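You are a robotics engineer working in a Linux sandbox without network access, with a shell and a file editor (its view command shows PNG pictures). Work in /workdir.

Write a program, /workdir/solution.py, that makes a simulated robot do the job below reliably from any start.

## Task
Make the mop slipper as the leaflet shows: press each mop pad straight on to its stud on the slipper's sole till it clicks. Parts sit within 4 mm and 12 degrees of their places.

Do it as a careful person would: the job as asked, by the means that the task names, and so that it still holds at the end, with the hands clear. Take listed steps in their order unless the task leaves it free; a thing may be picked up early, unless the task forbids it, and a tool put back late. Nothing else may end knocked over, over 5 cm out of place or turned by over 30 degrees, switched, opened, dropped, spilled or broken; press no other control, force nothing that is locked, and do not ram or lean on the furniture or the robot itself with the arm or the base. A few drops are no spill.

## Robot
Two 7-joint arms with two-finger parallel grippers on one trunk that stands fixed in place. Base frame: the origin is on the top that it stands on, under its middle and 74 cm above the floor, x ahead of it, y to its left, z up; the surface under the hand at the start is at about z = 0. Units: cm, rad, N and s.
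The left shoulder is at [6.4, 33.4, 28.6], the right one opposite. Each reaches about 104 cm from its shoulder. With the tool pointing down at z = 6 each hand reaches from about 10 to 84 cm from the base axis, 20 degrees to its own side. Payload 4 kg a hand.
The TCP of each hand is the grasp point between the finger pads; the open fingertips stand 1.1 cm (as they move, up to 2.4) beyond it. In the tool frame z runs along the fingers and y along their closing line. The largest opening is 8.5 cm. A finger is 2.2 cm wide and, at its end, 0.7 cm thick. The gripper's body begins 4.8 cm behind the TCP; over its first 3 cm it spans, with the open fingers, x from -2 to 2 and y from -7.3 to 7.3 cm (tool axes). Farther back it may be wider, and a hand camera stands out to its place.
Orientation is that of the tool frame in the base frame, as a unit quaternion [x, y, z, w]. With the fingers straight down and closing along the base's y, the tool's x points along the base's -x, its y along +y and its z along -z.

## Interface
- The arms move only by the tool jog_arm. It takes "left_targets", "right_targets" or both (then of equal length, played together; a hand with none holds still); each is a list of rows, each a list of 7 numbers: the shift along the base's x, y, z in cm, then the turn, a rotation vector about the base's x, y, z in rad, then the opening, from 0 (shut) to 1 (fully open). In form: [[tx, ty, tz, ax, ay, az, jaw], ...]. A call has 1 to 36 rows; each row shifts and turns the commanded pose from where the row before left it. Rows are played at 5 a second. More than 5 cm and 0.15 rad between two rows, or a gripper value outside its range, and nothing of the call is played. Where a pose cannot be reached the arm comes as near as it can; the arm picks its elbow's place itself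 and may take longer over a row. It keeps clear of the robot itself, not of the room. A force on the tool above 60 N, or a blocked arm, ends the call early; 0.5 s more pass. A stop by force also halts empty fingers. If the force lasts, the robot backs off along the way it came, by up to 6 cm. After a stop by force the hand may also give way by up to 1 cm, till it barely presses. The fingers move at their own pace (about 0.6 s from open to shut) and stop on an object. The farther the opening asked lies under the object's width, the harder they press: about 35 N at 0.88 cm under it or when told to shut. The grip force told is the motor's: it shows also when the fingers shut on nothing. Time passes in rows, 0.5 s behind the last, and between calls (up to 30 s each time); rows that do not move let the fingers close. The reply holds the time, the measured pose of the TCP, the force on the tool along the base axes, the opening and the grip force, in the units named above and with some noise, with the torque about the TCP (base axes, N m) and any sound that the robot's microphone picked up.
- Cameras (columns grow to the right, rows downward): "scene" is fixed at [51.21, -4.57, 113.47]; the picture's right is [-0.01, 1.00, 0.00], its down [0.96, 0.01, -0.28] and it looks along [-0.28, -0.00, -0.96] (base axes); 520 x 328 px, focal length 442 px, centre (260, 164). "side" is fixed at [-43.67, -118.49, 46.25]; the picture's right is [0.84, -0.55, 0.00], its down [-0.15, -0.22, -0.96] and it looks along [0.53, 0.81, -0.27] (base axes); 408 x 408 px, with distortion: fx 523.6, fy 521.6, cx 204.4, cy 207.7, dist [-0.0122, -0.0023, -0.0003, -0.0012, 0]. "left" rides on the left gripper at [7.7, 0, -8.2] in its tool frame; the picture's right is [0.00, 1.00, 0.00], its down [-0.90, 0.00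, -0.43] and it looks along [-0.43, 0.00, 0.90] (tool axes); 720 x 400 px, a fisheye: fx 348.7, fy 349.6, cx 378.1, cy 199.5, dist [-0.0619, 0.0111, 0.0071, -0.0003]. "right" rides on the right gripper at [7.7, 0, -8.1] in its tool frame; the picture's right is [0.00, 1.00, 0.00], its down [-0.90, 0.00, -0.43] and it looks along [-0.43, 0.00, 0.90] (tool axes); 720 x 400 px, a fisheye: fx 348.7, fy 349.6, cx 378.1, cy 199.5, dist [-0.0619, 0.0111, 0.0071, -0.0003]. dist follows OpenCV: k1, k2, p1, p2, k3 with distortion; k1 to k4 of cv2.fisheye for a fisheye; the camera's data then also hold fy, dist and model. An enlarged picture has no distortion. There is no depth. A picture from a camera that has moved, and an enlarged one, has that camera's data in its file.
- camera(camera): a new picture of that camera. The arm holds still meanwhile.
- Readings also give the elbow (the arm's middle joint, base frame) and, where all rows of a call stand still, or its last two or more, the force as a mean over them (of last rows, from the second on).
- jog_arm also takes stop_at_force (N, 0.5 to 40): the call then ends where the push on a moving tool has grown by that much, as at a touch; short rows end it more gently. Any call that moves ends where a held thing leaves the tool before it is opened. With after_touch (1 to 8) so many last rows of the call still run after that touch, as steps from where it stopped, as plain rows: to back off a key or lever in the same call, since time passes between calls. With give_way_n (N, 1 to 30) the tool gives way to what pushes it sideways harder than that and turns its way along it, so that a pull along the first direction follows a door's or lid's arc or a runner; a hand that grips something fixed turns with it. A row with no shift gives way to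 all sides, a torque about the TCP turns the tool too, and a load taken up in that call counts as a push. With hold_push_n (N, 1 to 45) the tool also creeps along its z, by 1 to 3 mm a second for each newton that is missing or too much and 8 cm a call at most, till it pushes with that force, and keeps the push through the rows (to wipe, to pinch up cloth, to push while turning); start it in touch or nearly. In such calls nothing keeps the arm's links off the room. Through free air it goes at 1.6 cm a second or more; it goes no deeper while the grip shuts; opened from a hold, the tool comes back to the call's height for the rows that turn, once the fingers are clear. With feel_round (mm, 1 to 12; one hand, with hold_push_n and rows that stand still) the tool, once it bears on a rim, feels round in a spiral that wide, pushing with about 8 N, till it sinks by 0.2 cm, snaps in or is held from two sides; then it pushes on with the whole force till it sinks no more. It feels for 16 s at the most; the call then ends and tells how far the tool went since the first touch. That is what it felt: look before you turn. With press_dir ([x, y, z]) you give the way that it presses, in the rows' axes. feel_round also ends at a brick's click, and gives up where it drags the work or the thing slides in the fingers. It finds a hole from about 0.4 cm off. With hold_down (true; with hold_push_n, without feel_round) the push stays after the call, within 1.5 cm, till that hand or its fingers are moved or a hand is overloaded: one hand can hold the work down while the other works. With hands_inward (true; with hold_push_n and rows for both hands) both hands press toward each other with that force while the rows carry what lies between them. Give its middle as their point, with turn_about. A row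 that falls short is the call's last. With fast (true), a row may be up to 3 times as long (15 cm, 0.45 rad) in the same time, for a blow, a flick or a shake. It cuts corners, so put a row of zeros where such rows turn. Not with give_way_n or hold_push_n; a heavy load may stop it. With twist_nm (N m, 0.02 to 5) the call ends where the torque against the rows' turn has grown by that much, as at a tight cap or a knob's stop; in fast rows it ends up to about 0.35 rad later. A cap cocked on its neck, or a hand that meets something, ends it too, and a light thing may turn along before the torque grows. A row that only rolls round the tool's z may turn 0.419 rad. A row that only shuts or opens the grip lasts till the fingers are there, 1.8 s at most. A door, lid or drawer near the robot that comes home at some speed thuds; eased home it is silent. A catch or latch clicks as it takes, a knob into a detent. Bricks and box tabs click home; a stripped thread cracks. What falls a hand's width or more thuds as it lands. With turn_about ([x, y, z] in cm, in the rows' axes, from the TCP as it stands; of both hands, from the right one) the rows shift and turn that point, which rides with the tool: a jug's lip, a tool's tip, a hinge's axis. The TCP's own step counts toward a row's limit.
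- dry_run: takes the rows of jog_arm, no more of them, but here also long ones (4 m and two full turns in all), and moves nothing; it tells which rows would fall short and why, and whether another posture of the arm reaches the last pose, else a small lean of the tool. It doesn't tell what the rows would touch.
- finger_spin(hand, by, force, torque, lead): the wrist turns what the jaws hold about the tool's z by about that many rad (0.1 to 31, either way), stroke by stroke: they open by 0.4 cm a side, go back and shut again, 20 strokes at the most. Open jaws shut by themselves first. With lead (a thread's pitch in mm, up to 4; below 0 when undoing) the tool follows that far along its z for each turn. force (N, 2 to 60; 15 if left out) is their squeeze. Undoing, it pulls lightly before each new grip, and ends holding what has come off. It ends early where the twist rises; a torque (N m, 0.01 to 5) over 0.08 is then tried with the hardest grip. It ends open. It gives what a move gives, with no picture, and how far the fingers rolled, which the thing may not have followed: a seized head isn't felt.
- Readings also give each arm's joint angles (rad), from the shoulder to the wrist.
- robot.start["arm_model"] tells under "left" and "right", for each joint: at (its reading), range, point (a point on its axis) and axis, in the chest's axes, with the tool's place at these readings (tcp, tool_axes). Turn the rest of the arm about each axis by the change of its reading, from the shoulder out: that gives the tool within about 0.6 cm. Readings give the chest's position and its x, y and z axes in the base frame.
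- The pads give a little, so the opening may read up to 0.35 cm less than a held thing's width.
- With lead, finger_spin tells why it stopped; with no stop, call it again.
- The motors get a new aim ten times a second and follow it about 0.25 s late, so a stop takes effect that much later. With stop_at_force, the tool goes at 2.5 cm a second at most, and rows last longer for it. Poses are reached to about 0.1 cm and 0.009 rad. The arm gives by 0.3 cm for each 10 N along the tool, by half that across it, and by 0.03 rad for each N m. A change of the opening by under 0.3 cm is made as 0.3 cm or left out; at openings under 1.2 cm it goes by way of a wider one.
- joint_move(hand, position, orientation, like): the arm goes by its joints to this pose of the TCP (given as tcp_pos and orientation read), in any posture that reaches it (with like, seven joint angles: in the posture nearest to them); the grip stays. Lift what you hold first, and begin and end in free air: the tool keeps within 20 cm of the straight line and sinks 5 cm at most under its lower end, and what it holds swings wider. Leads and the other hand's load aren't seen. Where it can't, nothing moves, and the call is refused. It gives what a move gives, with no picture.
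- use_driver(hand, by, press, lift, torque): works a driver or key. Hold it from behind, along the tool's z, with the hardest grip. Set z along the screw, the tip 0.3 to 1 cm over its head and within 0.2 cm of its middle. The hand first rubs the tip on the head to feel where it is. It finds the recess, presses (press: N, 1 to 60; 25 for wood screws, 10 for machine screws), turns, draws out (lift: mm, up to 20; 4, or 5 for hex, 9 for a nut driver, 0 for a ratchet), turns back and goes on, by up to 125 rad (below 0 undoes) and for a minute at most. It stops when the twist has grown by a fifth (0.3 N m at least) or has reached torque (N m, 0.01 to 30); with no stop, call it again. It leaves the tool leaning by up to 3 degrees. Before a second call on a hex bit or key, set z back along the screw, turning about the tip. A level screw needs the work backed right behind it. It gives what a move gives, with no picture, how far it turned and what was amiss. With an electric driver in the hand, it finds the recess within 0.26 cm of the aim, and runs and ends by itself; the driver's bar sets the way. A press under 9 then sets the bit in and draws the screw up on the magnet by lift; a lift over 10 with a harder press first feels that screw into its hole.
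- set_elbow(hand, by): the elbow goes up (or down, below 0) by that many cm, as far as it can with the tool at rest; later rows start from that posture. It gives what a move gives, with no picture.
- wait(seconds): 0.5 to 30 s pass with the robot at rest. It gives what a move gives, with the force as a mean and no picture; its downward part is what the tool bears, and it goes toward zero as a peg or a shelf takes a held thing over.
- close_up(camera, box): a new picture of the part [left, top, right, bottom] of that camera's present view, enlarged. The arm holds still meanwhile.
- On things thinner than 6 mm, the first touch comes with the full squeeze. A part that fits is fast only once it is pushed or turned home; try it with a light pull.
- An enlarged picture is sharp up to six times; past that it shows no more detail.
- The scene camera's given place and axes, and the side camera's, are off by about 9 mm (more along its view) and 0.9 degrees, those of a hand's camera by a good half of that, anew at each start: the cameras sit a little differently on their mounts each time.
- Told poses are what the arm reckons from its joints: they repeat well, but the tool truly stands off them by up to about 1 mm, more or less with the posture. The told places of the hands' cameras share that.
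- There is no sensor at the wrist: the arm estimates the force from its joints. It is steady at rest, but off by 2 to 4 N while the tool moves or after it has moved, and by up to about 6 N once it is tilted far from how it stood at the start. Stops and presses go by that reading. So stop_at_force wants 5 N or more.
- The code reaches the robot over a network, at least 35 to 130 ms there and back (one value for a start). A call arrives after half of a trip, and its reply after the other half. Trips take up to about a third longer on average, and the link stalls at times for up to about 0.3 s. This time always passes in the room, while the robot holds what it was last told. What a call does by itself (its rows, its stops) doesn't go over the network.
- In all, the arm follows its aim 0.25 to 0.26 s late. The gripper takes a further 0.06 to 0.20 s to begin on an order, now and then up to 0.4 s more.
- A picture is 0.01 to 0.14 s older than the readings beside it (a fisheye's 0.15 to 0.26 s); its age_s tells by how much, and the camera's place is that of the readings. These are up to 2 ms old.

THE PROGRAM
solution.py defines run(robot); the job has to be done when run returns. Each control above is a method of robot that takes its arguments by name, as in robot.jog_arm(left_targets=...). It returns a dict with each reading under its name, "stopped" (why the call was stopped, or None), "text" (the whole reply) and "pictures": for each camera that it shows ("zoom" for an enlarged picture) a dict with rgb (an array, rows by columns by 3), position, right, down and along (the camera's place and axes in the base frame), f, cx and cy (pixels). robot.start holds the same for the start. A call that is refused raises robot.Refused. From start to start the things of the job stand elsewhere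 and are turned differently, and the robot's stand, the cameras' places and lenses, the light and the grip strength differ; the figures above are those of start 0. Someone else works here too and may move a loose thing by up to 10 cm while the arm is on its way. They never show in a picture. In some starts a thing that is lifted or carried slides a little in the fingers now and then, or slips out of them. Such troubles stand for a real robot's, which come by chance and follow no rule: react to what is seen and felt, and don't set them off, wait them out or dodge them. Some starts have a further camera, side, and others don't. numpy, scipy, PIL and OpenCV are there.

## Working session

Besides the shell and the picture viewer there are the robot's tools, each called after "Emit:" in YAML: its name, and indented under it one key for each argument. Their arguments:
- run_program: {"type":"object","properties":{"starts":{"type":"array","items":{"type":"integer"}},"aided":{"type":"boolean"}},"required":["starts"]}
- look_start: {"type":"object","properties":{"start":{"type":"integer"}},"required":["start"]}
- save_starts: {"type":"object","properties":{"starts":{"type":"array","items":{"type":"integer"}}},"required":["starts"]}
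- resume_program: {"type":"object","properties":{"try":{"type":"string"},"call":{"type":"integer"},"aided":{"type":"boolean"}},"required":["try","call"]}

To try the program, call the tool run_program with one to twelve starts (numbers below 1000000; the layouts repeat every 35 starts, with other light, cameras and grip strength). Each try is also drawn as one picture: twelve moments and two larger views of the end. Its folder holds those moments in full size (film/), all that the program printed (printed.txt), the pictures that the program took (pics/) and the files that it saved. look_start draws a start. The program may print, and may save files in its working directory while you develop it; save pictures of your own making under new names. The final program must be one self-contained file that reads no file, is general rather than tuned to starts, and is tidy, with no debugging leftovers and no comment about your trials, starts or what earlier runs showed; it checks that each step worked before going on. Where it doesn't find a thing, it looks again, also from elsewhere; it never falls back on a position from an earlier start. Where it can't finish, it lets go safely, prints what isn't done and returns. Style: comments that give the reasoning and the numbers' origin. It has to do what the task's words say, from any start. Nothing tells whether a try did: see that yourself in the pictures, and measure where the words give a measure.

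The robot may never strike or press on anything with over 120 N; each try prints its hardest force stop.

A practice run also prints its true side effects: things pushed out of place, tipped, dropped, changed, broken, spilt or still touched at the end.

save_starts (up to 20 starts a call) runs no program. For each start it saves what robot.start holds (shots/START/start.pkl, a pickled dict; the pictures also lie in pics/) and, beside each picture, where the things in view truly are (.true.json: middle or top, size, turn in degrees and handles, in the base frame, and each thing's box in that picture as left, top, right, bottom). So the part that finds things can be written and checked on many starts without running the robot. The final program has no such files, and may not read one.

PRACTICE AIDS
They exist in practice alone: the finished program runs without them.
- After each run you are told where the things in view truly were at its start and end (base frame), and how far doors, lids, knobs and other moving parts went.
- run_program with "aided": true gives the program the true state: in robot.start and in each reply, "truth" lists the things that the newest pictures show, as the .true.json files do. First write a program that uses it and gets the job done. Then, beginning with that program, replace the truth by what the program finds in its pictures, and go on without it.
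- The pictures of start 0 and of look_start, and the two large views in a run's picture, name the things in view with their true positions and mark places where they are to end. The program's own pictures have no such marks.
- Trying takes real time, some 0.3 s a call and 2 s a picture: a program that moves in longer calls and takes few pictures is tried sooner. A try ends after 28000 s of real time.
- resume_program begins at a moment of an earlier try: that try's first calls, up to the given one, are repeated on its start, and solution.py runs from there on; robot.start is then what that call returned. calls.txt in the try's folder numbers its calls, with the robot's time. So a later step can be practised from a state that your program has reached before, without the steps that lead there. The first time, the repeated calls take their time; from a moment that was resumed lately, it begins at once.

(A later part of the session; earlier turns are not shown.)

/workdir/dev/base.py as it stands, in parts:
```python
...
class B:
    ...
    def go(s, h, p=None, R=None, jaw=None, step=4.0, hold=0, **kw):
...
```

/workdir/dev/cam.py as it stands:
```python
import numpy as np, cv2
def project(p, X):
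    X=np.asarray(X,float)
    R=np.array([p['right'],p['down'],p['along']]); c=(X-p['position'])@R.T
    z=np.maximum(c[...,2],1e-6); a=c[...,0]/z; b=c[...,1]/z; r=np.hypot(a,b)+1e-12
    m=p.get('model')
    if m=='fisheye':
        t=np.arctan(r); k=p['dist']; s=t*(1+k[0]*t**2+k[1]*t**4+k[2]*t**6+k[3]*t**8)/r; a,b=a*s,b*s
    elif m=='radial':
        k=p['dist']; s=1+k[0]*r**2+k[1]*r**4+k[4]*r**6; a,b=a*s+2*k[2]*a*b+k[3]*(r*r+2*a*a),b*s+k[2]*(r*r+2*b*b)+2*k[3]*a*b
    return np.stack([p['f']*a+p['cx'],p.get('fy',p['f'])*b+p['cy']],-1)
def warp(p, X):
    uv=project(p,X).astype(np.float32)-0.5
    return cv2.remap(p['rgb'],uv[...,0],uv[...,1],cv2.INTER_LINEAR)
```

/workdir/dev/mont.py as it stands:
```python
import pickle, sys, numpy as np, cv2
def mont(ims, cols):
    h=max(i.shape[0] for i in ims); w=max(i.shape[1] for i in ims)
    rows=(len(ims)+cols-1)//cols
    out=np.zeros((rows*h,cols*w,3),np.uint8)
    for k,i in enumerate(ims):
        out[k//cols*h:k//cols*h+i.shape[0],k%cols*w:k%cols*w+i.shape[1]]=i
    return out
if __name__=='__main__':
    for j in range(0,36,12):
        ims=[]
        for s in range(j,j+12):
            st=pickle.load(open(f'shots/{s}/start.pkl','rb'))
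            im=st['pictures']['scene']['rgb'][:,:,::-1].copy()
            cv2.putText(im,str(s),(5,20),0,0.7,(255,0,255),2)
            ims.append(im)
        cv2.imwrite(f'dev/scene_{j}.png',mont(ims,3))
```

```bash
cd /workdir; grep -v "^toe_\|^sq_\|^above\|^after" runs/006_start0/printed.txt | sed -e 's/stopped in row.*as the tool got/TOUCH/; s/M \[[^]]*\]//; s/.hardest press[^,]*, trunk or arm so far://' | cut -c1-230 | awk 'NR<26 || !/12\.[67][0-9]*\] F/' | head -90; python3 - <<'EOF'
import cv2, numpy as np, sys
sys.path.insert(0,'dev')
from mont import mont
d='runs/006_start0/'
ims=[cv2.resize(cv2.imread(d+n+'.png'),(400,400),interpolation=cv2.INTER_AREA) for n in ('toe_open','toe_held','toe_up','toe_under','sq_held','sq_under','above','after')]
cv2.imwrite('dev/v.png',mont(ims,4))
EOF
```

```text
left 2.8 [40.04, 24.9, 35.02] F [-0.5, 0.1, 2.5]  w 8.52 0.0 stop None [] []
left 10.8 [36.8, 14.05, 13.75] F [-0.5, 1.3, 1.0]  w 8.52 0.0 stop None [] ['left hand out of reach, approached as far as the arm can: row 13 (row 13: joint 2, 7 at its end (1 is at the shoulder); short by 2.1 cm and 0.14 rad)', '
right 14.6 [40.66, -27.9, 27.11] F [-1.2, 0.2, -2.4]  w 6.0 0.1 stop None [] ['right hand out of reach, approached as far as the arm can: row 9 (row 9: joint 6, 7 at its end (1 is at the shoulder); short by 2.1 cm and 0.087 rad)',
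right 15.6 [40.75, -26.51, 24.0] F [-0.4, 0.1, -0.9]  w 6.0 0.0 stop None [] ['right hand out of reach, approached as far as the arm can: row 2 (row 2: joint 6, 7 at its end (1 is at the shoulder); short by 3.5 cm and 0.0 rad)', '
right 16.9 [40.86, -25.32, 20.58] F [0.5, -1.6, -1.2]  w 6.0 0.1 stop None [] ['right hand out of reach, approached as far as the arm can: row 3 (row 3: joint 6, 7 at its end (1 is at the shoulder); short by 1.9 cm and 0.0 rad)', 
right 19.7 [40.85, -25.24, 20.6] F [-0.9, -0.8, -0.8]  w 0.0 20.6 stop None [] ['the left upper arm leant on something, up to 27 N',  41 N']
right 20.6 [40.85, -25.14, 20.6] F [-1.1, -0.9, -1.3]  w 0.0 21.1 stop None [] ['right hand out of reach, approached as far as the arm can: row 1 (row 1: joint 6, 7 at its end (1 is at the shoulder); short by 3.7 cm and 0.0 rad)',
right 21.6 [40.19, -24.73, 21.18] F [-0.1, 0.1, -2.5]  w 0.0 20.8 stop None [] ['right hand out of reach, approached as far as the arm can: row 1 (row 1: joint 6, 7 at its end (1 is at the shoulder); short by 2.0 cm and 0.0 rad)',
left 22.4 [36.88, 14.3, 14.34] F [-2.4, -1.0, 1.6]  w 8.52 0.0 stop stopped in row 2 (left hand): the arm was blocked (upper arm on something outside); the commanded pose is now the measured one [] ['the left upper arm leant on so
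right 25.2 [35.98, -9.99, 45.05] F [0.6, -0.2, -3.4]  w 0.0 20.1 stop None [] ['the left upper arm leant on something, up to 11 N',  41 N', 'stops so far: 1']
left 26.1 [36.9, 14.15, 14.75] F [-2.2, 2.4, 1.5]  w 8.52 0.0 stop None [] ['left hand out of reach, approached as far as the arm can: row 1 (row 1: joint 2, 7 at its end (1 is at the shoulder); short by 1.3 cm and 0.105 rad)', 't
right 28.1 [38.38, -18.01, 35.96] F [1.6, -3.1, -0.5]  w 0.0 21.1 stop None [] ['right hand out of reach, approached as far as the arm can: row 5 (row 5: joint 6, 7 at its end (1 is at the shoulder); short by 0.7 cm and 0.052 rad)
right 30.5 [42.18, -30.06, 4.33] F [-1.0, 1.0, -2.9]  w 0.0 20.9 stop None [] ['the left upper arm leant on something, up to 17 N',  41 N', 'stops so far: 1']
right 32.5 [42.19, -29.98, 3.27] F [-0.1, 0.0, -3.0]  w 0.0 21.3 stop None [] ['the left upper arm leant on something, up to 17 N',  41 N', 'stops so far: 1']
right 34.5 [42.19, -29.99, 3.26] F [-0.1, 0.0, -3.1]  w 5.96 0.0 stop None [] ['the left upper arm leant on something, up to 16 N',  41 N', 'stops so far: 1']
right 36.1 [42.16, -30.01, 21.99] F [2.0, -1.1, -3.8]  w 5.96 0.0 stop None [] ['the left upper arm leant on something, up to 18 N',  41 N', 'stops so far: 1']
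right 38.8 [41.63, -43.97, 21.98] F [1.0, -1.0, -2.7]  w 5.96 0.1 stop None [] ['the left upper arm leant on something, up to 18 N',  41 N', 'stops so far: 1']
right 40.5 [41.59, -43.93, 8.98] F [-0.6, -0.1, -3.3]  w 5.96 0.1 stop None [] ['the left upper arm leant on something, up to 17 N',  41 N', 'stops so far: 1']
right 42.3 [41.6, -43.92, 3.53] F [0.7, -0.4, -1.1]  w 5.96 0.0 stop None [] ['the left upper arm leant on something, up to 17 N',  41 N', 'stops so far: 1']
right 44.8 [41.61, -43.92, 3.54] F [1.4, -0.1, -1.1]  w 3.16 35.3 stop None [] ['the left upper arm leant on something, up to 16 N',  41 N', 'stops so far: 1']
right 46.5 [41.54, -43.93, 21.96] F [-0.5, 0.2, -3.6]  w 3.16 34.4 stop None [] ['the left upper arm leant on something, up to 18 N',  41 N', 'stops so far: 1']
right 50.3 [35.94, -10.01, 44.98] F [-0.2, -1.8, -1.6]  w 3.16 34.5 stop None [] ['the left upper arm leant on something, up to 18 N',  41 N', 'stops so far: 1']
left 53.5 [35.93, 24.77, 34.97] F [2.1, 0.2, 2.6]  w 8.52 0.1 stop None [] ['the left upper arm leant on something, up to 17 N',  41 N', 'stops so far: 1']
right 56.1 [32.19, -4.43, 13.89] F [-0.4, 0.2, -3.4]  w 3.16 34.7 stop None [] [ 41 N', 'stops so far: 1']
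offset 1.2
right 57.1 [32.21, -3.29, 12.58] F [-1.1, -1.5, -3.3]  w 3.16 34.5 stop None [] [ 41 N', 'stops so far: 1']
right 59.4 [32.19, -3.24, 12.11] F [-1.0, -0.3, -2.7]  w 3.16 34.4 stop TOUCH"]
offset 0.8
right 63.8 [32.23, -3.67, 12.11] F [-0.3, 0.0, -2.9]  w 3.16 34.8 stop TOUCH"]
offset 0.6
right 68.0 [32.25, -3.92, 12.11] F [0.3, -1.0, -2.2]  w 3.16 34.5 stop TOUCH"]
offset 0.5
right 72.2 [32.21, -4.01, 12.13] F [0.6, 0.1, -2.1]  w 3.16 34.7 stop TOUCH"]
offset 0.4
right 76.4 [32.19, -4.1, 12.14] F [-0.9, 1.8, -1.9]  w 3.16 34.2 stop TOUCH"]
offset 0.3
right 80.8 [32.2, -4.23, 12.1] F [0.0, -0.9, -3.1]  w 3.16 34.8 stop TOUCH"]
offset 0.2
right 84.8 [32.19, -4.31, 12.11] F [1.2, -0.2, -0.3]  w 3.16 34.4 stop TOUCH"]
offset 0.1
right 88.8 [32.22, -4.41, 12.13] F [0.5, -0.9, -0.9]  w 3.16 34.8 stop TOUCH"]
offset 0
right 93.5 [32.24, -4.59, 11.86] F [0.0, -3.3, 0.2]  w 3.16 34.6 stop TOUCH"]
offset -0.1
right 97.9 [32.25, -4.59, 11.91] F [0.4, -1.5, -3.7]  w 3.16 34.6 stop TOUCH"]
offset -0.2
right 102.5 [32.23, -4.63, 11.84] F [1.1, -1.2, -1.5]  w 3.16 35.2 stop TOUCH"]
offset -0.3
right 107.1 [32.2, -4.69, 11.86] F [2.5, 0.4, -2.8]  w 3.16 34.5 stop TOUCH"]
offset -0.4
right 111.2 [32.09, -4.95, 12.12] F [0.4, -1.5, -3.5]  w 3.16 34.2 stop TOUCH"]
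offset -0.5
right 115.4 [32.26, -5.01, 12.11] F [0.4, -0.4, -1.9]  w 3.16 34.8 stop TOUCH"]
offset -0.6
right 119.5 [32.23, -5.08, 12.11] F [1.2, 0.2, -1.1]  w 3.16 34.9 stop TOUCH"]
right 122.6 [31.69, -9.0, 12.27] F [0.8, 0.3, -3.5]  w 3.16 34.5 stop None [] [ 41 N', 'stops so far: 1']
right 123.7 [31.72, -9.0, 12.16] F [0.9, 0.5, -3.0]  w 3.16 34.9 stop None [] [ 41 N', 'stops so far: 1']
right 124.7 [31.7, -8.98, 12.04] F [0.6, 0.7, -3.1]  w 3.16 34.5 stop None [] [ 41 N', 'stops so far: 1']
right 125.7 [31.71, -9.01, 12.01] F [0.0, -0.1, 0.6]  w 3.16 34.5 stop None [] [ 41 N', 'stops so far: 1']
right 126.7 [31.74, -9.06, 11.94] F [-0.4, -0.7, 2.1]  w 3.16 34.5 stop None [] [ 41 N', 'stops so far: 1']
right 127.7 [31.73, -9.08, 11.71] F [-0.7, -1.5, 2.6]  w 3.16 34.9 stop None [] [ 41 N', 'stops so far: 1']
right 128.7 [31.73, -9.08, 11.71] F [-1.5, -1.6, 4.7]  w 3.16 34.7 stop None [] [ 41 N', 'stops so far: 1']
right 129.7 [31.74, -9.08, 11.71] F [-1.9, -1.1, 8.7]  w 3.16 34.9 stop None [] [ 41 N', 'stops so far: 1']
right 130.7 [31.75, -9.08, 11.71] F [-2.6, -1.7, 12.9]  w 3.16 34.4 stop None [] [ 41 N', 'stops so far: 1']
right 131.7 [31.75, -9.08, 11.71] F [-3.1, -2.0, 15.1]  w 3.16 34.4 stop None [] [ 41 N', 'stops so far: 1']
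right 132.7 [31.76, -9.08, 11.7] F [0.7, -3.1, 17.4]  w 3.16 33.9 stop None [] [ 41 N', 'stops so far: 1']
right 133.7 [31.77, -9.08, 11.69] F [-1.6, -3.7, 20.9]  w 3.16 34.5 stop None [] [ 41 N', 'stops so far: 1']
right 134.7 [31.78, -9.08, 11.69] F [-2.4, -5.6, 25.6]  w 3.16 34.9 stop None [] [ 41 N', 'stops so far: 1']
right 135.9 [31.73, -9.07, 11.7] F [2.1, -4.1, -3.1]  w 3.16 34.8 stop None [] [ 41 N', 'stops so far: 1']
right 137.5 [31.65, -9.0, 11.7] F [0.0, -0.1, -3.2]  w 3.84 0.1 stop None [] [ 41 N', 'stops so far: 1']
right 138.9 [31.72, -9.03, 19.72] F [0.8, -0.8, -2.9]  w 3.84 0.1 stop None [] [ 41 N', 'stops so far: 1']
[{'name': 'teal square mop pad', 'centre': [18.3, -25.4, 1.3], 'size': [4.0, 4.0, 2.6], 'yaw': -56.0, 'tilt': 0, 'foot_top_z': [0.0, 2.6]}, {'name': 'teal square mop pad', 'centre': [36.2, 37.2, 1.3], 'size': [4.0, 4.0, 2.6], 'yaw
```

View /workdir/dev/v.png

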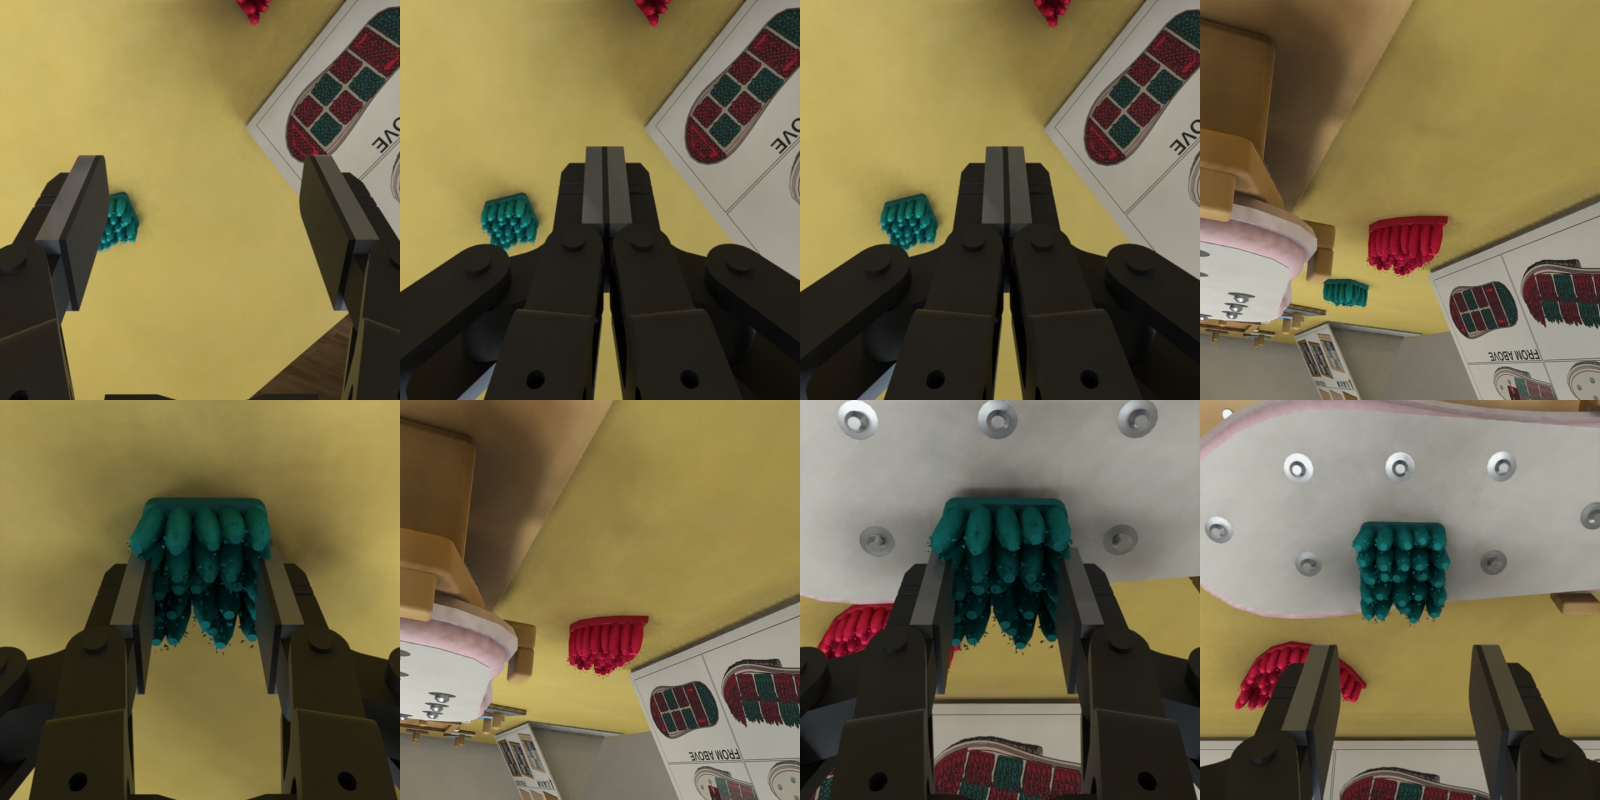

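```bash
cd /workdir; tail -12 runs/006_start0/calls.txt; cat > dev/e5.py <<'EOF'
def run(robot):
    b=B(robot); h='right'; b.j[h]=0
    for k in range(14):
        r=b.go(h,b.p[h]+[0,0,-0.12],hold=1)
    print(r['text'])
    z=r[h+'_tcp_pos'][2]
    b.go(h,[*b.p[h][:2],z],hold=2)
    for k in range(6):
        r=b.go(h,b.p[h]+[0,0,0.1],hold=1)
    print([t for t in robot.camera(camera='right')['truth'] if 'teal sq' in t['name'] or 'slip' in t['name']])
    b.go(h,[*b.p[h][:2],z],hold=2)
    b.go(h,R=Rot.from_euler('z',0.1).as_matrix()@b.R[h],hold=2)
    print([t for t in robot.camera(camera='right')['truth'] if 'teal sq' in t['name'] or 'slip' in t['name']])
    b.go(h,jaw=3.8/8.5,hold=3)
    b.go(h,b.p[h]+[0,0,8],hold=2)
EOF
cat dev/base.py dev/e5.py > solution.py
```

```text
88 127.7 s jog_arm
89 128.7 s jog_arm
90 129.7 s jog_arm
91 130.7 s jog_arm
92 131.7 s jog_arm
93 132.7 s jog_arm
94 133.7 s jog_arm
95 134.7 s jog_arm
96 135.9 s jog_arm
97 137.5 s jog_arm
98 138.9 s jog_arm
99 138.9 s close_up
```

Emit:
resume_program:
  try: "runs/006_start0"
  call: 96
  aided: true

```text
start 0: the program ran to its end; ended at 163 s after 27 calls; force stops 0; side effects: none; picture: runs/007_start0/film.png
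truly, at the start (base frame, cm): teal heel mop pad middle [26.6, 36.1, 1.3], turned 38.0 degrees; red long mop pad middle [8.7, -4.1, 1.3], turned -14.0 degrees; teal square mop pad middle [18.3, -25.4, 1.3], turned -56.0 degrees; red square mop pad middle [19.7, 3.9, 1.3], turned -145.0 degrees; red square mop pad middle [19.6, -37.5, 1.3], turned -67.0 degrees; teal square mop pad middle [36.2, 37.2, 1.3], turned 48.0 degrees; teal square mop pad middle [41.6, -44.0, 1.3], turned 133.0 degrees; red square mop pad middle [18.6, -53.7, 1.3], turned -158.0 degrees; red toe mop pad middle [42.2, -18.0, 1.3], turned 178.0 degrees; leaflet middle [59.8, -10.9, 13.3], turned -96.0 degrees; studded slipper middle [29.9, -6.5, 4.9], turned -96.0 degrees; grey denim patch middle [37.0, -72.4, 1.9], turned -116.0 degrees; dark denim patch middle [26.1, -71.0, 1.9], turned -74.0 degrees
truly, at the end (base frame, cm): teal heel mop pad middle [26.6, 36.1, 1.3], turned 38.0 degrees; red long mop pad middle [8.7, -4.1, 1.3], turned -14.0 degrees; teal square mop pad middle [18.3, -25.4, 1.3], turned -56.0 degrees; red square mop pad middle [19.7, 3.9, 1.3], turned -145.0 degrees; red square mop pad middle [19.6, -37.5, 1.3], turned -67.0 degrees; teal square mop pad middle [36.2, 37.2, 1.3], turned 48.0 degrees; teal square mop pad middle [31.8, -9.1, 9.5], turned 88.0 degrees; red square mop pad middle [18.6, -53.7, 1.3], turned -158.0 degrees; red toe mop pad middle [42.2, -18.0, 1.3], turned 178.0 degrees; studded slipper middle [29.9, -6.7, 4.9], turned -96.0 degrees; leaflet middle [59.8, -10.9, 13.3], turned -96.0 degrees
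 'stops so far: 1']
right 154.1 [31.76, -9.07, 11.79] F [4.1, -2.7, -5.9] M [-0.01, 0.41, -0.13] w 3.16 35.0 stop None [] ['hardest press of base, trunk or arm so far: 41 N', 'stops so far: 1']
right 155.1 [31.65, -8.97, 12.11] F [-0.6, 2.1, -1.4] M [-0.23, 0.19, -0.12] w 3.16 35.2 stop None [] ['hardest press of base, trunk or arm so far: 41 N', 'stops so far: 1']
right 156.1 [31.66, -8.97, 12.2] F [0.5, 0.1, -1.2] M [0.18, 0.27, -0.09] w 3.16 34.6 stop None [] ['hardest press of base, trunk or arm so far: 41 N', 'stops so far: 1']
right 157.1 [31.66, -8.96, 12.32] F [-0.2, -1.1, -1.4] M [0.32, 0.17, -0.23] w 3.16 34.4 stop None [] ['hardest press of base, trunk or arm so far: 41 N', 'stops so far: 1']
[{'name': 'teal square mop pad', 'centre': [18.3, -25.4, 1.3], 'size': [4.0, 4.0, 2.6], 'yaw': -56.0, 'tilt': 0, 'foot_top_z': [0.0, 2.6]}, {'name': 'teal square mop pad', 'centre': [36.2, 37.2, 1.3], 'size': [4.0, 4.0, 2.6], 'yaw': 48.0, 'tilt': 0, 'foot_top_z': [0.0, 2.6]}, {'name': 'teal square mop pad', 'centre': [31.7, -9.0, 10.1], 'size': [4.0, 4.0, 2.6], 'yaw': 83.0, 'tilt': 0, 'foot_top_z': [8.8, 11.4]}, {'name': 'studded slipper', 'centre': [30.0, -6.7, 4.9], 'size': [27.8, 11.3, 7.4], 'yaw': -96.0, 'tilt': 0, 'foot_top_z': [1.2, 8.6]}]
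right 158.4 [31.7, -9.02, 11.93] F [-0.7, -2.2, 2.5] M [0.05, 0.17, 0.08] w 3.16 34.1 stop None [] ['hardest press of base, trunk or arm so far: 41 N', 'stops so far: 1']
right 159.7 [31.76, -9.05, 11.88] F [0.5, -2.9, 3.5] M [-0.04, 0.07, 0.08] w 3.16 34.6 stop None [] ['hardest press of base, trunk or arm so far: 41 N', 'stops so far: 1']
[{'name': 'teal square mop pad', 'centre': [18.3, -25.4, 1.3], 'size': [4.0, 4.0, 2.6], 'yaw': -56.0, 'tilt': 0, 'foot_top_z': [0.0, 2.6]}, {'name': 'teal square mop pad', 'centre': [36.2, 37.2, 1.3], 'size': [4.0, 4.0, 2.6], 'yaw': 48.0, 'tilt': 0, 'foot_top_z': [0.0, 2.6]}, {'name': 'teal square mop pad', 'centre': [31.8, -9.1, 9.7], 'size': [4.0, 4.0, 2.6], 'yaw': 88.0, 'tilt': 0, 'foot_top_z': [8.4, 11.0]}, {'name': 'studded slipper', 'centre': [29.9, -6.7, 4.9], 'size': [27.8, 11.3, 7.4], 'yaw': -96.0, 'tilt': 0, 'foot_top_z': [1.2, 8.6]}]
right 161.8 [31.76, -9.05, 11.88] F [-0.3, -0.4, -0.8] M [0.07, 0.11, 0.08] w 3.84 0.1 stop None [] ['hardest press of base, trunk or arm so far: 41 N', 'stops so far: 1']
right 163.4 [31.68, -9.0, 19.67] F [0.8, 0.4, -3.2] M [0.02, 0.29, 0.04] w 3.84 0.0 stop None [] ['hardest press of base, trunk or arm so far: 41 N', 'stops so far: 1']
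```

```bash
cd /workdir; grep -v "^\[{" runs/007_start0/printed.txt | sed -e 's/M \[[^]]*\]//; s/.hardest press[^,]*, trunk or arm so far://' | cut -c1-160 | grep -v "^left\|^right_\|^chest" | head -28; grep -il "click\|heard\|sound" runs/00[67]*/printed.txt
```

```text
right 136.9 [31.75, -9.07, 11.68] F [0.6, -4.8, -0.6]  w 3.16 34.5 stop None [] [ 41 N', 'stops so far: 1']
right 137.9 [31.74, -9.08, 11.68] F [1.6, -4.9, 1.6]  w 3.16 34.8 stop None [] [ 41 N', 'stops so far: 1']
right 138.9 [31.75, -9.08, 11.68] F [-0.4, -5.1, 4.9]  w 3.16 34.6 stop None [] [ 41 N', 'stops so far: 1']
right 139.9 [31.75, -9.07, 11.68] F [1.9, -5.3, 8.0]  w 3.16 34.5 stop None [] [ 41 N', 'stops so far: 1']
right 140.9 [31.75, -9.07, 11.67] F [0.5, -6.3, 11.3]  w 3.16 34.3 stop None [] [ 41 N', 'stops so far: 1']
right 141.9 [31.75, -9.07, 11.67] F [0.9, -4.5, 15.6]  w 3.16 34.0 stop None [] [ 41 N', 'stops so far: 1']
right 142.9 [31.77, -9.07, 11.67] F [-1.1, -4.8, 18.8]  w 3.16 35.3 stop None [] [ 41 N', 'stops so far: 1']
right 143.9 [31.78, -9.08, 11.66] F [-3.7, -3.0, 20.4]  w 3.16 35.2 stop None [] [ 41 N', 'stops so far: 1']
right 144.9 [31.79, -9.08, 11.65] F [-2.6, -6.5, 26.8]  w 3.16 35.0 stop None [] [ 41 N', 'stops so far: 1']
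right 145.9 [31.8, -9.08, 11.67] F [-2.5, -5.3, 28.5]  w 3.16 34.4 stop None [] [ 41 N', 'stops so far: 1']
right 146.9 [31.81, -9.08, 11.67] F [-3.7, -5.5, 31.2]  w 3.16 34.8 stop None [] [ 41 N', 'stops so far: 1']
right 147.9 [31.82, -9.08, 11.67] F [-3.9, -5.4, 33.2]  w 3.16 35.4 stop None [] [ 41 N', 'stops so far: 1']
right 148.9 [31.83, -9.08, 11.67] F [-4.8, -5.8, 36.0]  w 3.16 34.7 stop None [] [ 41 N', 'stops so far: 1']
right 149.9 [31.84, -9.08, 11.67] F [-5.4, -6.0, 38.4]  w 3.16 34.3 stop None [] [ 41 N', 'stops so far: 1']
clock: 149.9
right joints allow a turn about the tool's z of: [0.349, -6.283]
hardest press of base, trunk or arm so far: 41 N
stops so far: 1
right 151.1 [31.78, -9.07, 11.69] F [2.8, -3.7, -1.6]  w 3.16 35.0 stop None [] [ 41 N', 'stops so far: 1']
right 152.1 [31.77, -9.07, 11.69] F [4.0, -3.5, -4.4]  w 3.16 34.1 stop None [] [ 41 N', 'stops so far: 1']
right 153.1 [31.76, -9.07, 11.74] F [4.0, -2.6, -5.7]  w 3.16 34.2 stop None [] [ 41 N', 'stops so far: 1']
right 154.1 [31.76, -9.07, 11.79] F [4.1, -2.7, -5.9]  w 3.16 35.0 stop None [] [ 41 N', 'stops so far: 1']
right 155.1 [31.65, -8.97, 12.11] F [-0.6, 2.1, -1.4]  w 3.16 35.2 stop None [] [ 41 N', 'stops so far: 1']
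right 156.1 [31.66, -8.97, 12.2] F [0.5, 0.1, -1.2]  w 3.16 34.6 stop None [] [ 41 N', 'stops so far: 1']
right 157.1 [31.66, -8.96, 12.32] F [-0.2, -1.1, -1.4]  w 3.16 34.4 stop None [] [ 41 N', 'stops so far: 1']
right 158.4 [31.7, -9.02, 11.93] F [-0.7, -2.2, 2.5]  w 3.16 34.1 stop None [] [ 41 N', 'stops so far: 1']
right 159.7 [31.76, -9.05, 11.88] F [0.5, -2.9, 3.5]  w 3.16 34.6 stop None [] [ 41 N', 'stops so far: 1']
right 161.8 [31.76, -9.05, 11.88] F [-0.3, -0.4, -0.8]  w 3.84 0.1 stop None [] [ 41 N', 'stops so far: 1']
```

```bash
cd /workdir; sed -n 78,84p runs/006_start0/calls.txt; cat > dev/e5.py <<'EOF'
def run(robot):
    b=B(robot); h='right'; b.j[h]=0
    def tr(): print('TRUTH',[(t['centre'],t['yaw'],t['tilt']) for t in robot.camera(camera='right')['truth'] if t['centre'][2]>4 and t['name']!='leaflet'])
    b.go(h,[32.22,-4.63,12.6],hold=2)
    for z in np.arange(12.1,10.2,-0.12):
        r=b.go(h,[32.22,-4.63,z],hold=1)
        if 'click' in r['text']: print(r.keys()); break
    z=r[h+'_tcp_pos'][2]
    b.go(h,[*b.p[h][:2],z],hold=2); tr()
    b.go(h,R=Rot.from_euler('z',0.05).as_matrix()@b.R[h],hold=2); tr()
    b.go(h,R=Rot.from_euler('z',-0.05).as_matrix()@b.R[h],hold=2); tr()
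    for k in range(6):
        r=b.go(h,b.p[h]+[0,0,0.1],hold=1)
    tr()
    b.go(h,[*b.p[h][:2],z],hold=2)
    b.go(h,jaw=3.8/8.5,hold=3)
    b.go(h,b.p[h]+[0,0,8],hold=2); tr()
EOF
cat dev/base.py dev/e5.py > solution.py
```

```text
78 117.2 s jog_arm
79 119.5 s jog_arm
80 120.3 s jog_arm
81 121.5 s jog_arm
82 121.6 s close_up
83 122.6 s jog_arm
84 123.7 s jog_arm
```

Emit:
resume_program:
  try: "runs/006_start0"
  call: 80
  aided: true

```text
start 0: the program ran to its end; ended at 152 s after 34 calls; force stops 0; side effects: none; picture: runs/008_start0/film.png
truly, at the start (base frame, cm): teal heel mop pad middle [26.6, 36.1, 1.3], turned 38.0 degrees; red long mop pad middle [8.7, -4.1, 1.3], turned -14.0 degrees; teal square mop pad middle [18.3, -25.4, 1.3], turned -56.0 degrees; red square mop pad middle [19.7, 3.9, 1.3], turned -145.0 degrees; red square mop pad middle [19.6, -37.5, 1.3], turned -67.0 degrees; teal square mop pad middle [36.2, 37.2, 1.3], turned 48.0 degrees; teal square mop pad middle [41.6, -44.0, 1.3], turned 133.0 degrees; red square mop pad middle [18.6, -53.7, 1.3], turned -158.0 degrees; red toe mop pad middle [42.2, -18.0, 1.3], turned 178.0 degrees; leaflet middle [59.8, -10.9, 13.3], turned -96.0 degrees; studded slipper middle [29.9, -6.5, 4.9], turned -96.0 degrees; grey denim patch middle [37.0, -72.4, 1.9], turned -116.0 degrees; dark denim patch middle [26.1, -71.0, 1.9], turned -74.0 degrees
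truly, at the end (base frame, cm): teal heel mop pad middle [26.6, 36.1, 1.3], turned 38.0 degrees; red long mop pad middle [8.7, -4.1, 1.3], turned -14.0 degrees; teal square mop pad middle [18.3, -25.4, 1.3], turned -56.0 degrees; red square mop pad middle [19.7, 3.9, 1.3], turned -145.0 degrees; red square mop pad middle [19.6, -37.5, 1.3], turned -67.0 degrees; teal square mop pad middle [36.2, 37.2, 1.3], turned 48.0 degrees; teal square mop pad middle [32.2, -4.7, 9.6], turned 83.0 degrees; red square mop pad middle [18.6, -53.7, 1.3], turned -158.0 degrees; red toe mop pad middle [42.2, -18.0, 1.3], turned 178.0 degrees; studded slipper middle [29.9, -6.7, 4.9], turned -96.0 degrees; leaflet middle [59.8, -10.9, 13.3], turned -96.0 degrees
 None [] ['hardest press of base, trunk or arm so far: 41 N', 'stops so far: 1']
right 138.7 [32.26, -4.69, 11.73] F [3.1, 1.2, -2.4] M [-0.12, 0.28, 0.09] w 3.16 34.2 stop None [] ['hardest press of base, trunk or arm so far: 41 N', 'stops so far: 1']
TRUTH [([32.2, -4.7, 9.5], 83.0, 0), ([29.9, -6.7, 4.9], -96.0, 0)]
right 140.1 [32.19, -4.68, 11.73] F [1.6, -1.6, -4.0] M [0.37, 0.36, -0.07] w 3.16 34.9 stop None [] ['heard: pop', 'hardest press of base, trunk or arm so far: 41 N', 'stops so far: 1']
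TRUTH [([32.2, -4.7, 9.5], 86.0, 0), ([29.9, -6.7, 4.9], -96.0, 0)]
right 141.4 [32.19, -4.67, 11.72] F [-0.6, -1.3, -4.1] M [0.29, 0.14, 0.2] w 3.16 34.4 stop None [] ['hardest press of base, trunk or arm so far: 41 N', 'stops so far: 1']
TRUTH [([32.2, -4.7, 9.5], 83.0, 0), ([29.9, -6.7, 4.9], -96.0, 0)]
right 142.5 [32.2, -4.67, 11.85] F [1.7, -2.3, -2.0] M [0.25, 0.04, -0.05] w 3.16 34.5 stop None [] ['hardest press of base, trunk or arm so far: 41 N', 'stops so far: 1']
right 143.6 [32.2, -4.64, 11.94] F [1.1, -1.3, -3.1] M [0.14, 0.14, -0.15] w 3.16 34.7 stop None [] ['hardest press of base, trunk or arm so far: 41 N', 'stops so far: 1']
right 144.6 [32.19, -4.68, 12.04] F [1.6, -0.5, -3.3] M [0.26, 0.35, -0.13] w 3.16 34.6 stop None [] ['hardest press of base, trunk or arm so far: 41 N', 'stops so far: 1']
right 145.6 [32.2, -4.66, 12.17] F [1.6, 1.0, -3.0] M [0.05, 0.33, 0.06] w 3.16 34.6 stop None [] ['hardest press of base, trunk or arm so far: 41 N', 'stops so far: 1']
right 146.6 [32.2, -4.67, 12.25] F [0.3, -0.3, -2.4] M [0.16, 0.14, -0.07] w 3.16 35.1 stop None [] ['hardest press of base, trunk or arm so far: 41 N', 'stops so far: 1']
right 147.6 [32.22, -4.62, 12.35] F [-0.6, -1.0, -3.0] M [0.2, 0.29, -0.09] w 3.16 34.4 stop None [] ['hardest press of base, trunk or arm so far: 41 N', 'stops so far: 1']
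TRUTH [([32.2, -4.6, 10.1], 83.0, 0), ([29.9, -6.7, 4.9], -96.0, 0)]
right 148.9 [32.21, -4.67, 11.85] F [0.0, -1.9, 0.7] M [0.41, 0.29, -0.06] w 3.16 34.7 stop None [] ['hardest press of base, trunk or arm so far: 41 N', 'stops so far: 1']
right 150.5 [32.11, -4.65, 11.73] F [0.4, 0.1, -2.7] M [0.09, 0.29, 0.05] w 3.84 0.0 stop None [] ['hardest press of base, trunk or arm so far: 41 N', 'stops so far: 1']
right 151.9 [32.16, -4.68, 19.81] F [-0.8, -1.4, -3.6] M [0.25, 0.03, -0.15] w 3.84 0.0 stop None [] ['hardest press of base, trunk or arm so far: 41 N', 'stops so far: 1']
TRUTH [([32.2, -4.7, 9.6], 83.0, 0), ([29.9, -6.7, 4.9], -96.0, 0)]
```

```bash
cd /workdir; cat runs/008_start0/printed.txt | sed -e 's/.hardest press[^,]*, trunk or arm so far: 41 N., .stops so far: 1.//' | cut -c1-260
```

```text
right 121.5 [32.11, -4.69, 12.66] F [-0.9, -1.3, -2.6] M [0.21, -0.21, 0.03] w 3.16 34.5 stop None [] []
right 122.5 [32.14, -4.67, 12.17] F [-1.0, 0.4, -3.0] M [0.07, -0.02, 0.11] w 3.16 34.5 stop None [] []
right 123.5 [32.17, -4.67, 12.06] F [1.5, 0.7, -2.4] M [-0.12, -0.06, -0.09] w 3.16 34.4 stop None [] []
right 124.5 [32.18, -4.67, 11.94] F [2.2, -0.4, -2.5] M [-0.08, 0.16, 0.16] w 3.16 34.4 stop None [] []
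right 125.5 [32.2, -4.66, 11.85] F [1.7, -1.5, -1.3] M [0.17, 0.2, -0.03] w 3.16 34.9 stop None [] []
right 126.5 [32.22, -4.65, 11.85] F [1.1, -1.5, 2.3] M [0.15, 0.24, -0.02] w 3.16 34.2 stop None [] []
right 127.5 [32.21, -4.65, 11.84] F [2.1, -1.8, 4.3] M [0.15, 0.23, -0.03] w 3.16 34.6 stop None [] []
right 128.5 [32.24, -4.63, 11.84] F [0.3, -1.8, 6.8] M [0.05, 0.25, -0.02] w 3.16 34.5 stop None [] []
right 129.5 [32.24, -4.63, 11.83] F [1.0, -2.0, 9.0] M [0.03, 0.25, -0.02] w 3.16 35.1 stop None [] []
right 130.5 [32.24, -4.63, 11.82] F [0.7, -2.3, 11.3] M [0.02, 0.25, 0.0] w 3.16 34.9 stop None [] []
right 131.5 [32.25, -4.63, 11.82] F [0.2, -2.7, 13.7] M [0.02, 0.26, 0.0] w 3.16 34.5 stop None [] []
right 132.5 [32.27, -4.69, 11.72] F [-0.7, -2.0, 16.8] M [-0.22, 0.46, 0.1] w 3.16 34.6 stop None [] ['heard: snap', ]
right 133.5 [32.27, -4.69, 11.72] F [-1.1, -1.2, 18.5] M [-0.24, 0.44, 0.09] w 3.16 34.5 stop None [] []
right 134.5 [32.27, -4.69, 11.72] F [-1.5, -1.4, 20.9] M [-0.25, 0.46, 0.08] w 3.16 34.8 stop None [] []
right 135.5 [32.27, -4.69, 11.72] F [-2.0, -1.7, 23.2] M [-0.26, 0.46, 0.1] w 3.16 34.6 stop None [] []
right 136.5 [32.27, -4.69, 11.72] F [-2.6, -1.9, 25.7] M [-0.28, 0.47, 0.1] w 3.16 34.8 stop None [] []
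right 137.5 [32.27, -4.69, 11.72] F [-3.6, -2.4, 30.4] M [-0.31, 0.5, 0.1] w 3.16 34.7 stop None [] []
right 138.7 [32.26, -4.69, 11.73] F [3.1, 1.2, -2.4] M [-0.12, 0.28, 0.09] w 3.16 34.2 stop None [] []
TRUTH [([32.2, -4.7, 9.5], 83.0, 0), ([29.9, -6.7, 4.9], -96.0, 0)]
right 140.1 [32.19, -4.68, 11.73] F [1.6, -1.6, -4.0] M [0.37, 0.36, -0.07] w 3.16 34.9 stop None [] ['heard: pop', ]
TRUTH [([32.2, -4.7, 9.5], 86.0, 0), ([29.9, -6.7, 4.9], -96.0, 0)]
right 141.4 [32.19, -4.67, 11.72] F [-0.6, -1.3, -4.1] M [0.29, 0.14, 0.2] w 3.16 34.4 stop None [] []
TRUTH [([32.2, -4.7, 9.5], 83.0, 0), ([29.9, -6.7, 4.9], -96.0, 0)]
right 142.5 [32.2, -4.67, 11.85] F [1.7, -2.3, -2.0] M [0.25, 0.04, -0.05] w 3.16 34.5 stop None [] []
right 143.6 [32.2, -4.64, 11.94] F [1.1, -1.3, -3.1] M [0.14, 0.14, -0.15] w 3.16 34.7 stop None [] []
right 144.6 [32.19, -4.68, 12.04] F [1.6, -0.5, -3.3] M [0.26, 0.35, -0.13] w 3.16 34.6 stop None [] []
right 145.6 [32.2, -4.66, 12.17] F [1.6, 1.0, -3.0] M [0.05, 0.33, 0.06] w 3.16 34.6 stop None [] []
right 146.6 [32.2, -4.67, 12.25] F [0.3, -0.3, -2.4] M [0.16, 0.14, -0.07] w 3.16 35.1 stop None [] []
right 147.6 [32.22, -4.62, 12.35] F [-0.6, -1.0, -3.0] M [0.2, 0.29, -0.09] w 3.16 34.4 stop None [] []
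TRUTH [([32.2, -4.6, 10.1], 83.0, 0), ([29.9, -6.7, 4.9], -96.0, 0)]
right 148.9 [32.21, -4.67, 11.85] F [0.0, -1.9, 0.7] M [0.41, 0.29, -0.06] w 3.16 34.7 stop None [] []
right 150.5 [32.11, -4.65, 11.73] F [0.4, 0.1, -2.7] M [0.09, 0.29, 0.05] w 3.84 0.0 stop None [] []
right 151.9 [32.16, -4.68, 19.81] F [-0.8, -1.4, -3.6] M [0.25, 0.03, -0.15] w 3.84 0.0 stop None [] []
TRUTH [([32.2, -4.7, 9.6], 83.0, 0), ([29.9, -6.7, 4.9], -96.0, 0)]
```

```bash
cd /workdir/dev; cat >> cam.py <<'EOF'
from scipy.spatial.transform import Rotation as Rot
def corr(p,c):
    R=np.array([p['right'],p['down'],p['along']]).T
    q=dict(p); q['position']=p['position']+R@c[:3]; R=R@Rot.from_rotvec(c[3:]).as_matrix(); q['right'],q['down'],q['along']=R.T
    return q
def plane(p,o,ex,ey,xr,yr,res,grid=None,gain=1.0):
    gx,gy=np.meshgrid(np.arange(*xr,res),np.arange(yr[1],yr[0],-res))
    im=warp(p,np.array(o)+gx[...,None]*np.array(ex)+gy[...,None]*np.array(ey))[:,:,::-1]
    im=np.clip(im*gain,0,255).astype(np.uint8)
    if grid:
        for x in np.arange(np.ceil(xr[0]/grid)*grid,xr[1],grid):
            u=int((x-xr[0])/res); im[:,u]=im[:,u]*0.5+np.array([0,127,0]); cv2.putText(im,'%g'%x,(u+1,12),0,0.35,(0,255,255))
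        for y in np.arange(np.ceil(yr[0]/grid)*grid+1e-6,yr[1],grid):
            v=min(int((yr[1]-y)/res),len(im)-1); im[v]=im[v]*0.5+np.array([0,127,0]); cv2.putText(im,'%g'%round(y,2),(1,v-1),0,0.35,(0,255,255))
    return im
EOF
python3 - <<'EOF'
from cam import *; from mont import mont; import pickle
C,P=pickle.load(open('cal5.pkl','rb'))
L=lambda n:corr(pickle.load(open('../runs/005_start0/'+n+'.pkl','rb'))['pictures']['zoom'],C['right'])
a=plane(L('hand_side'),[32,15,25],[1,0,0],[0,0,1],(-12,10),(-4,26),0.055,2,1.8)
b=plane(L('hand_front'),[32,15,25],[1,0,0],[0,0,1],(-10,10),(-4,26),0.055,2,1.8)
st=pickle.load(open('../shots/0/start.pkl','rb'))
c=plane(st['pictures']['side'],[0,0,0],[1,0,0],[0,0,1],(-40,15),(-5,70),0.14,5,1.3)
d=plane(L('leaf1'),[57.6,-31.8,0],[0.9945,-0.1045,0],[0,0,1],(-14,14),(-2,30),0.06,2,1.2)
cv2.imwrite('v.png',np.hstack([np.pad(i,((0,546-len(i)),(0,4),(0,0))) for i in (a,b,c,d)]))
# FK check
import re
rows=open('../runs/005_start0/printed.txt').read().split('\n')
for l,n in zip(rows,rows[1:]):
    if n.startswith('   q'):
        h=l.split()[0];t=np.array(eval(re.search(r'\[.*?\]',l).group()));q=eval(n[5:])
        m=st['arm_model'][h];T=np.eye(4)
        for j in range(7):
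            ax=np.array(m['axis'][j]);Rj=Rot.from_rotvec(ax/np.linalg.norm(ax)*(q[j]-m['at'][j])).as_matrix();M=np.eye(4);M[:3,:3]=Rj;M[:3,3]=m['point'][j]-Rj@m['point'][j];T=T@M
        print((T[:3,:3]@m['tcp']+T[:3,3]+st['chest position']-t).round(2),end=' ')
EOF
```

```text
[0.   0.01 0.04] [ 0.01  0.06 -0.01] [ 0.02 -0.01  0.05] [0.05 0.03 0.05] [-0.03  0.05  0.03] [-0.05 -0.05 -0.01] [-0.07 -0.04  0.08] [0.02 0.03 0.01] [-0.02  0.03  0.03] [0.04 0.02 0.  ] [ 0.02 -0.01 -0.01] [ 0.    0.01 -0.01] [ 0.   -0.02  0.02] [-0.03 -0.03 -0.05] [-0.04 -0.03 -0.03] [ 0.   -0.   -0.01] [ 0.06 -0.02  0.04] [-0.02 -0.01 -0.02] [-0.01  0.05  0.02] [-0.03  0.01 -0.01] [-0.01 -0.02  0.04] [ 0.02 -0.07  0.01] [-0.    0.02 -0.03] [-0.03  0.05 -0.01] [-0.01 -0.02 -0.01] [ 0.05  0.   -0.02] [ 0.03 -0.    0.05] 
```

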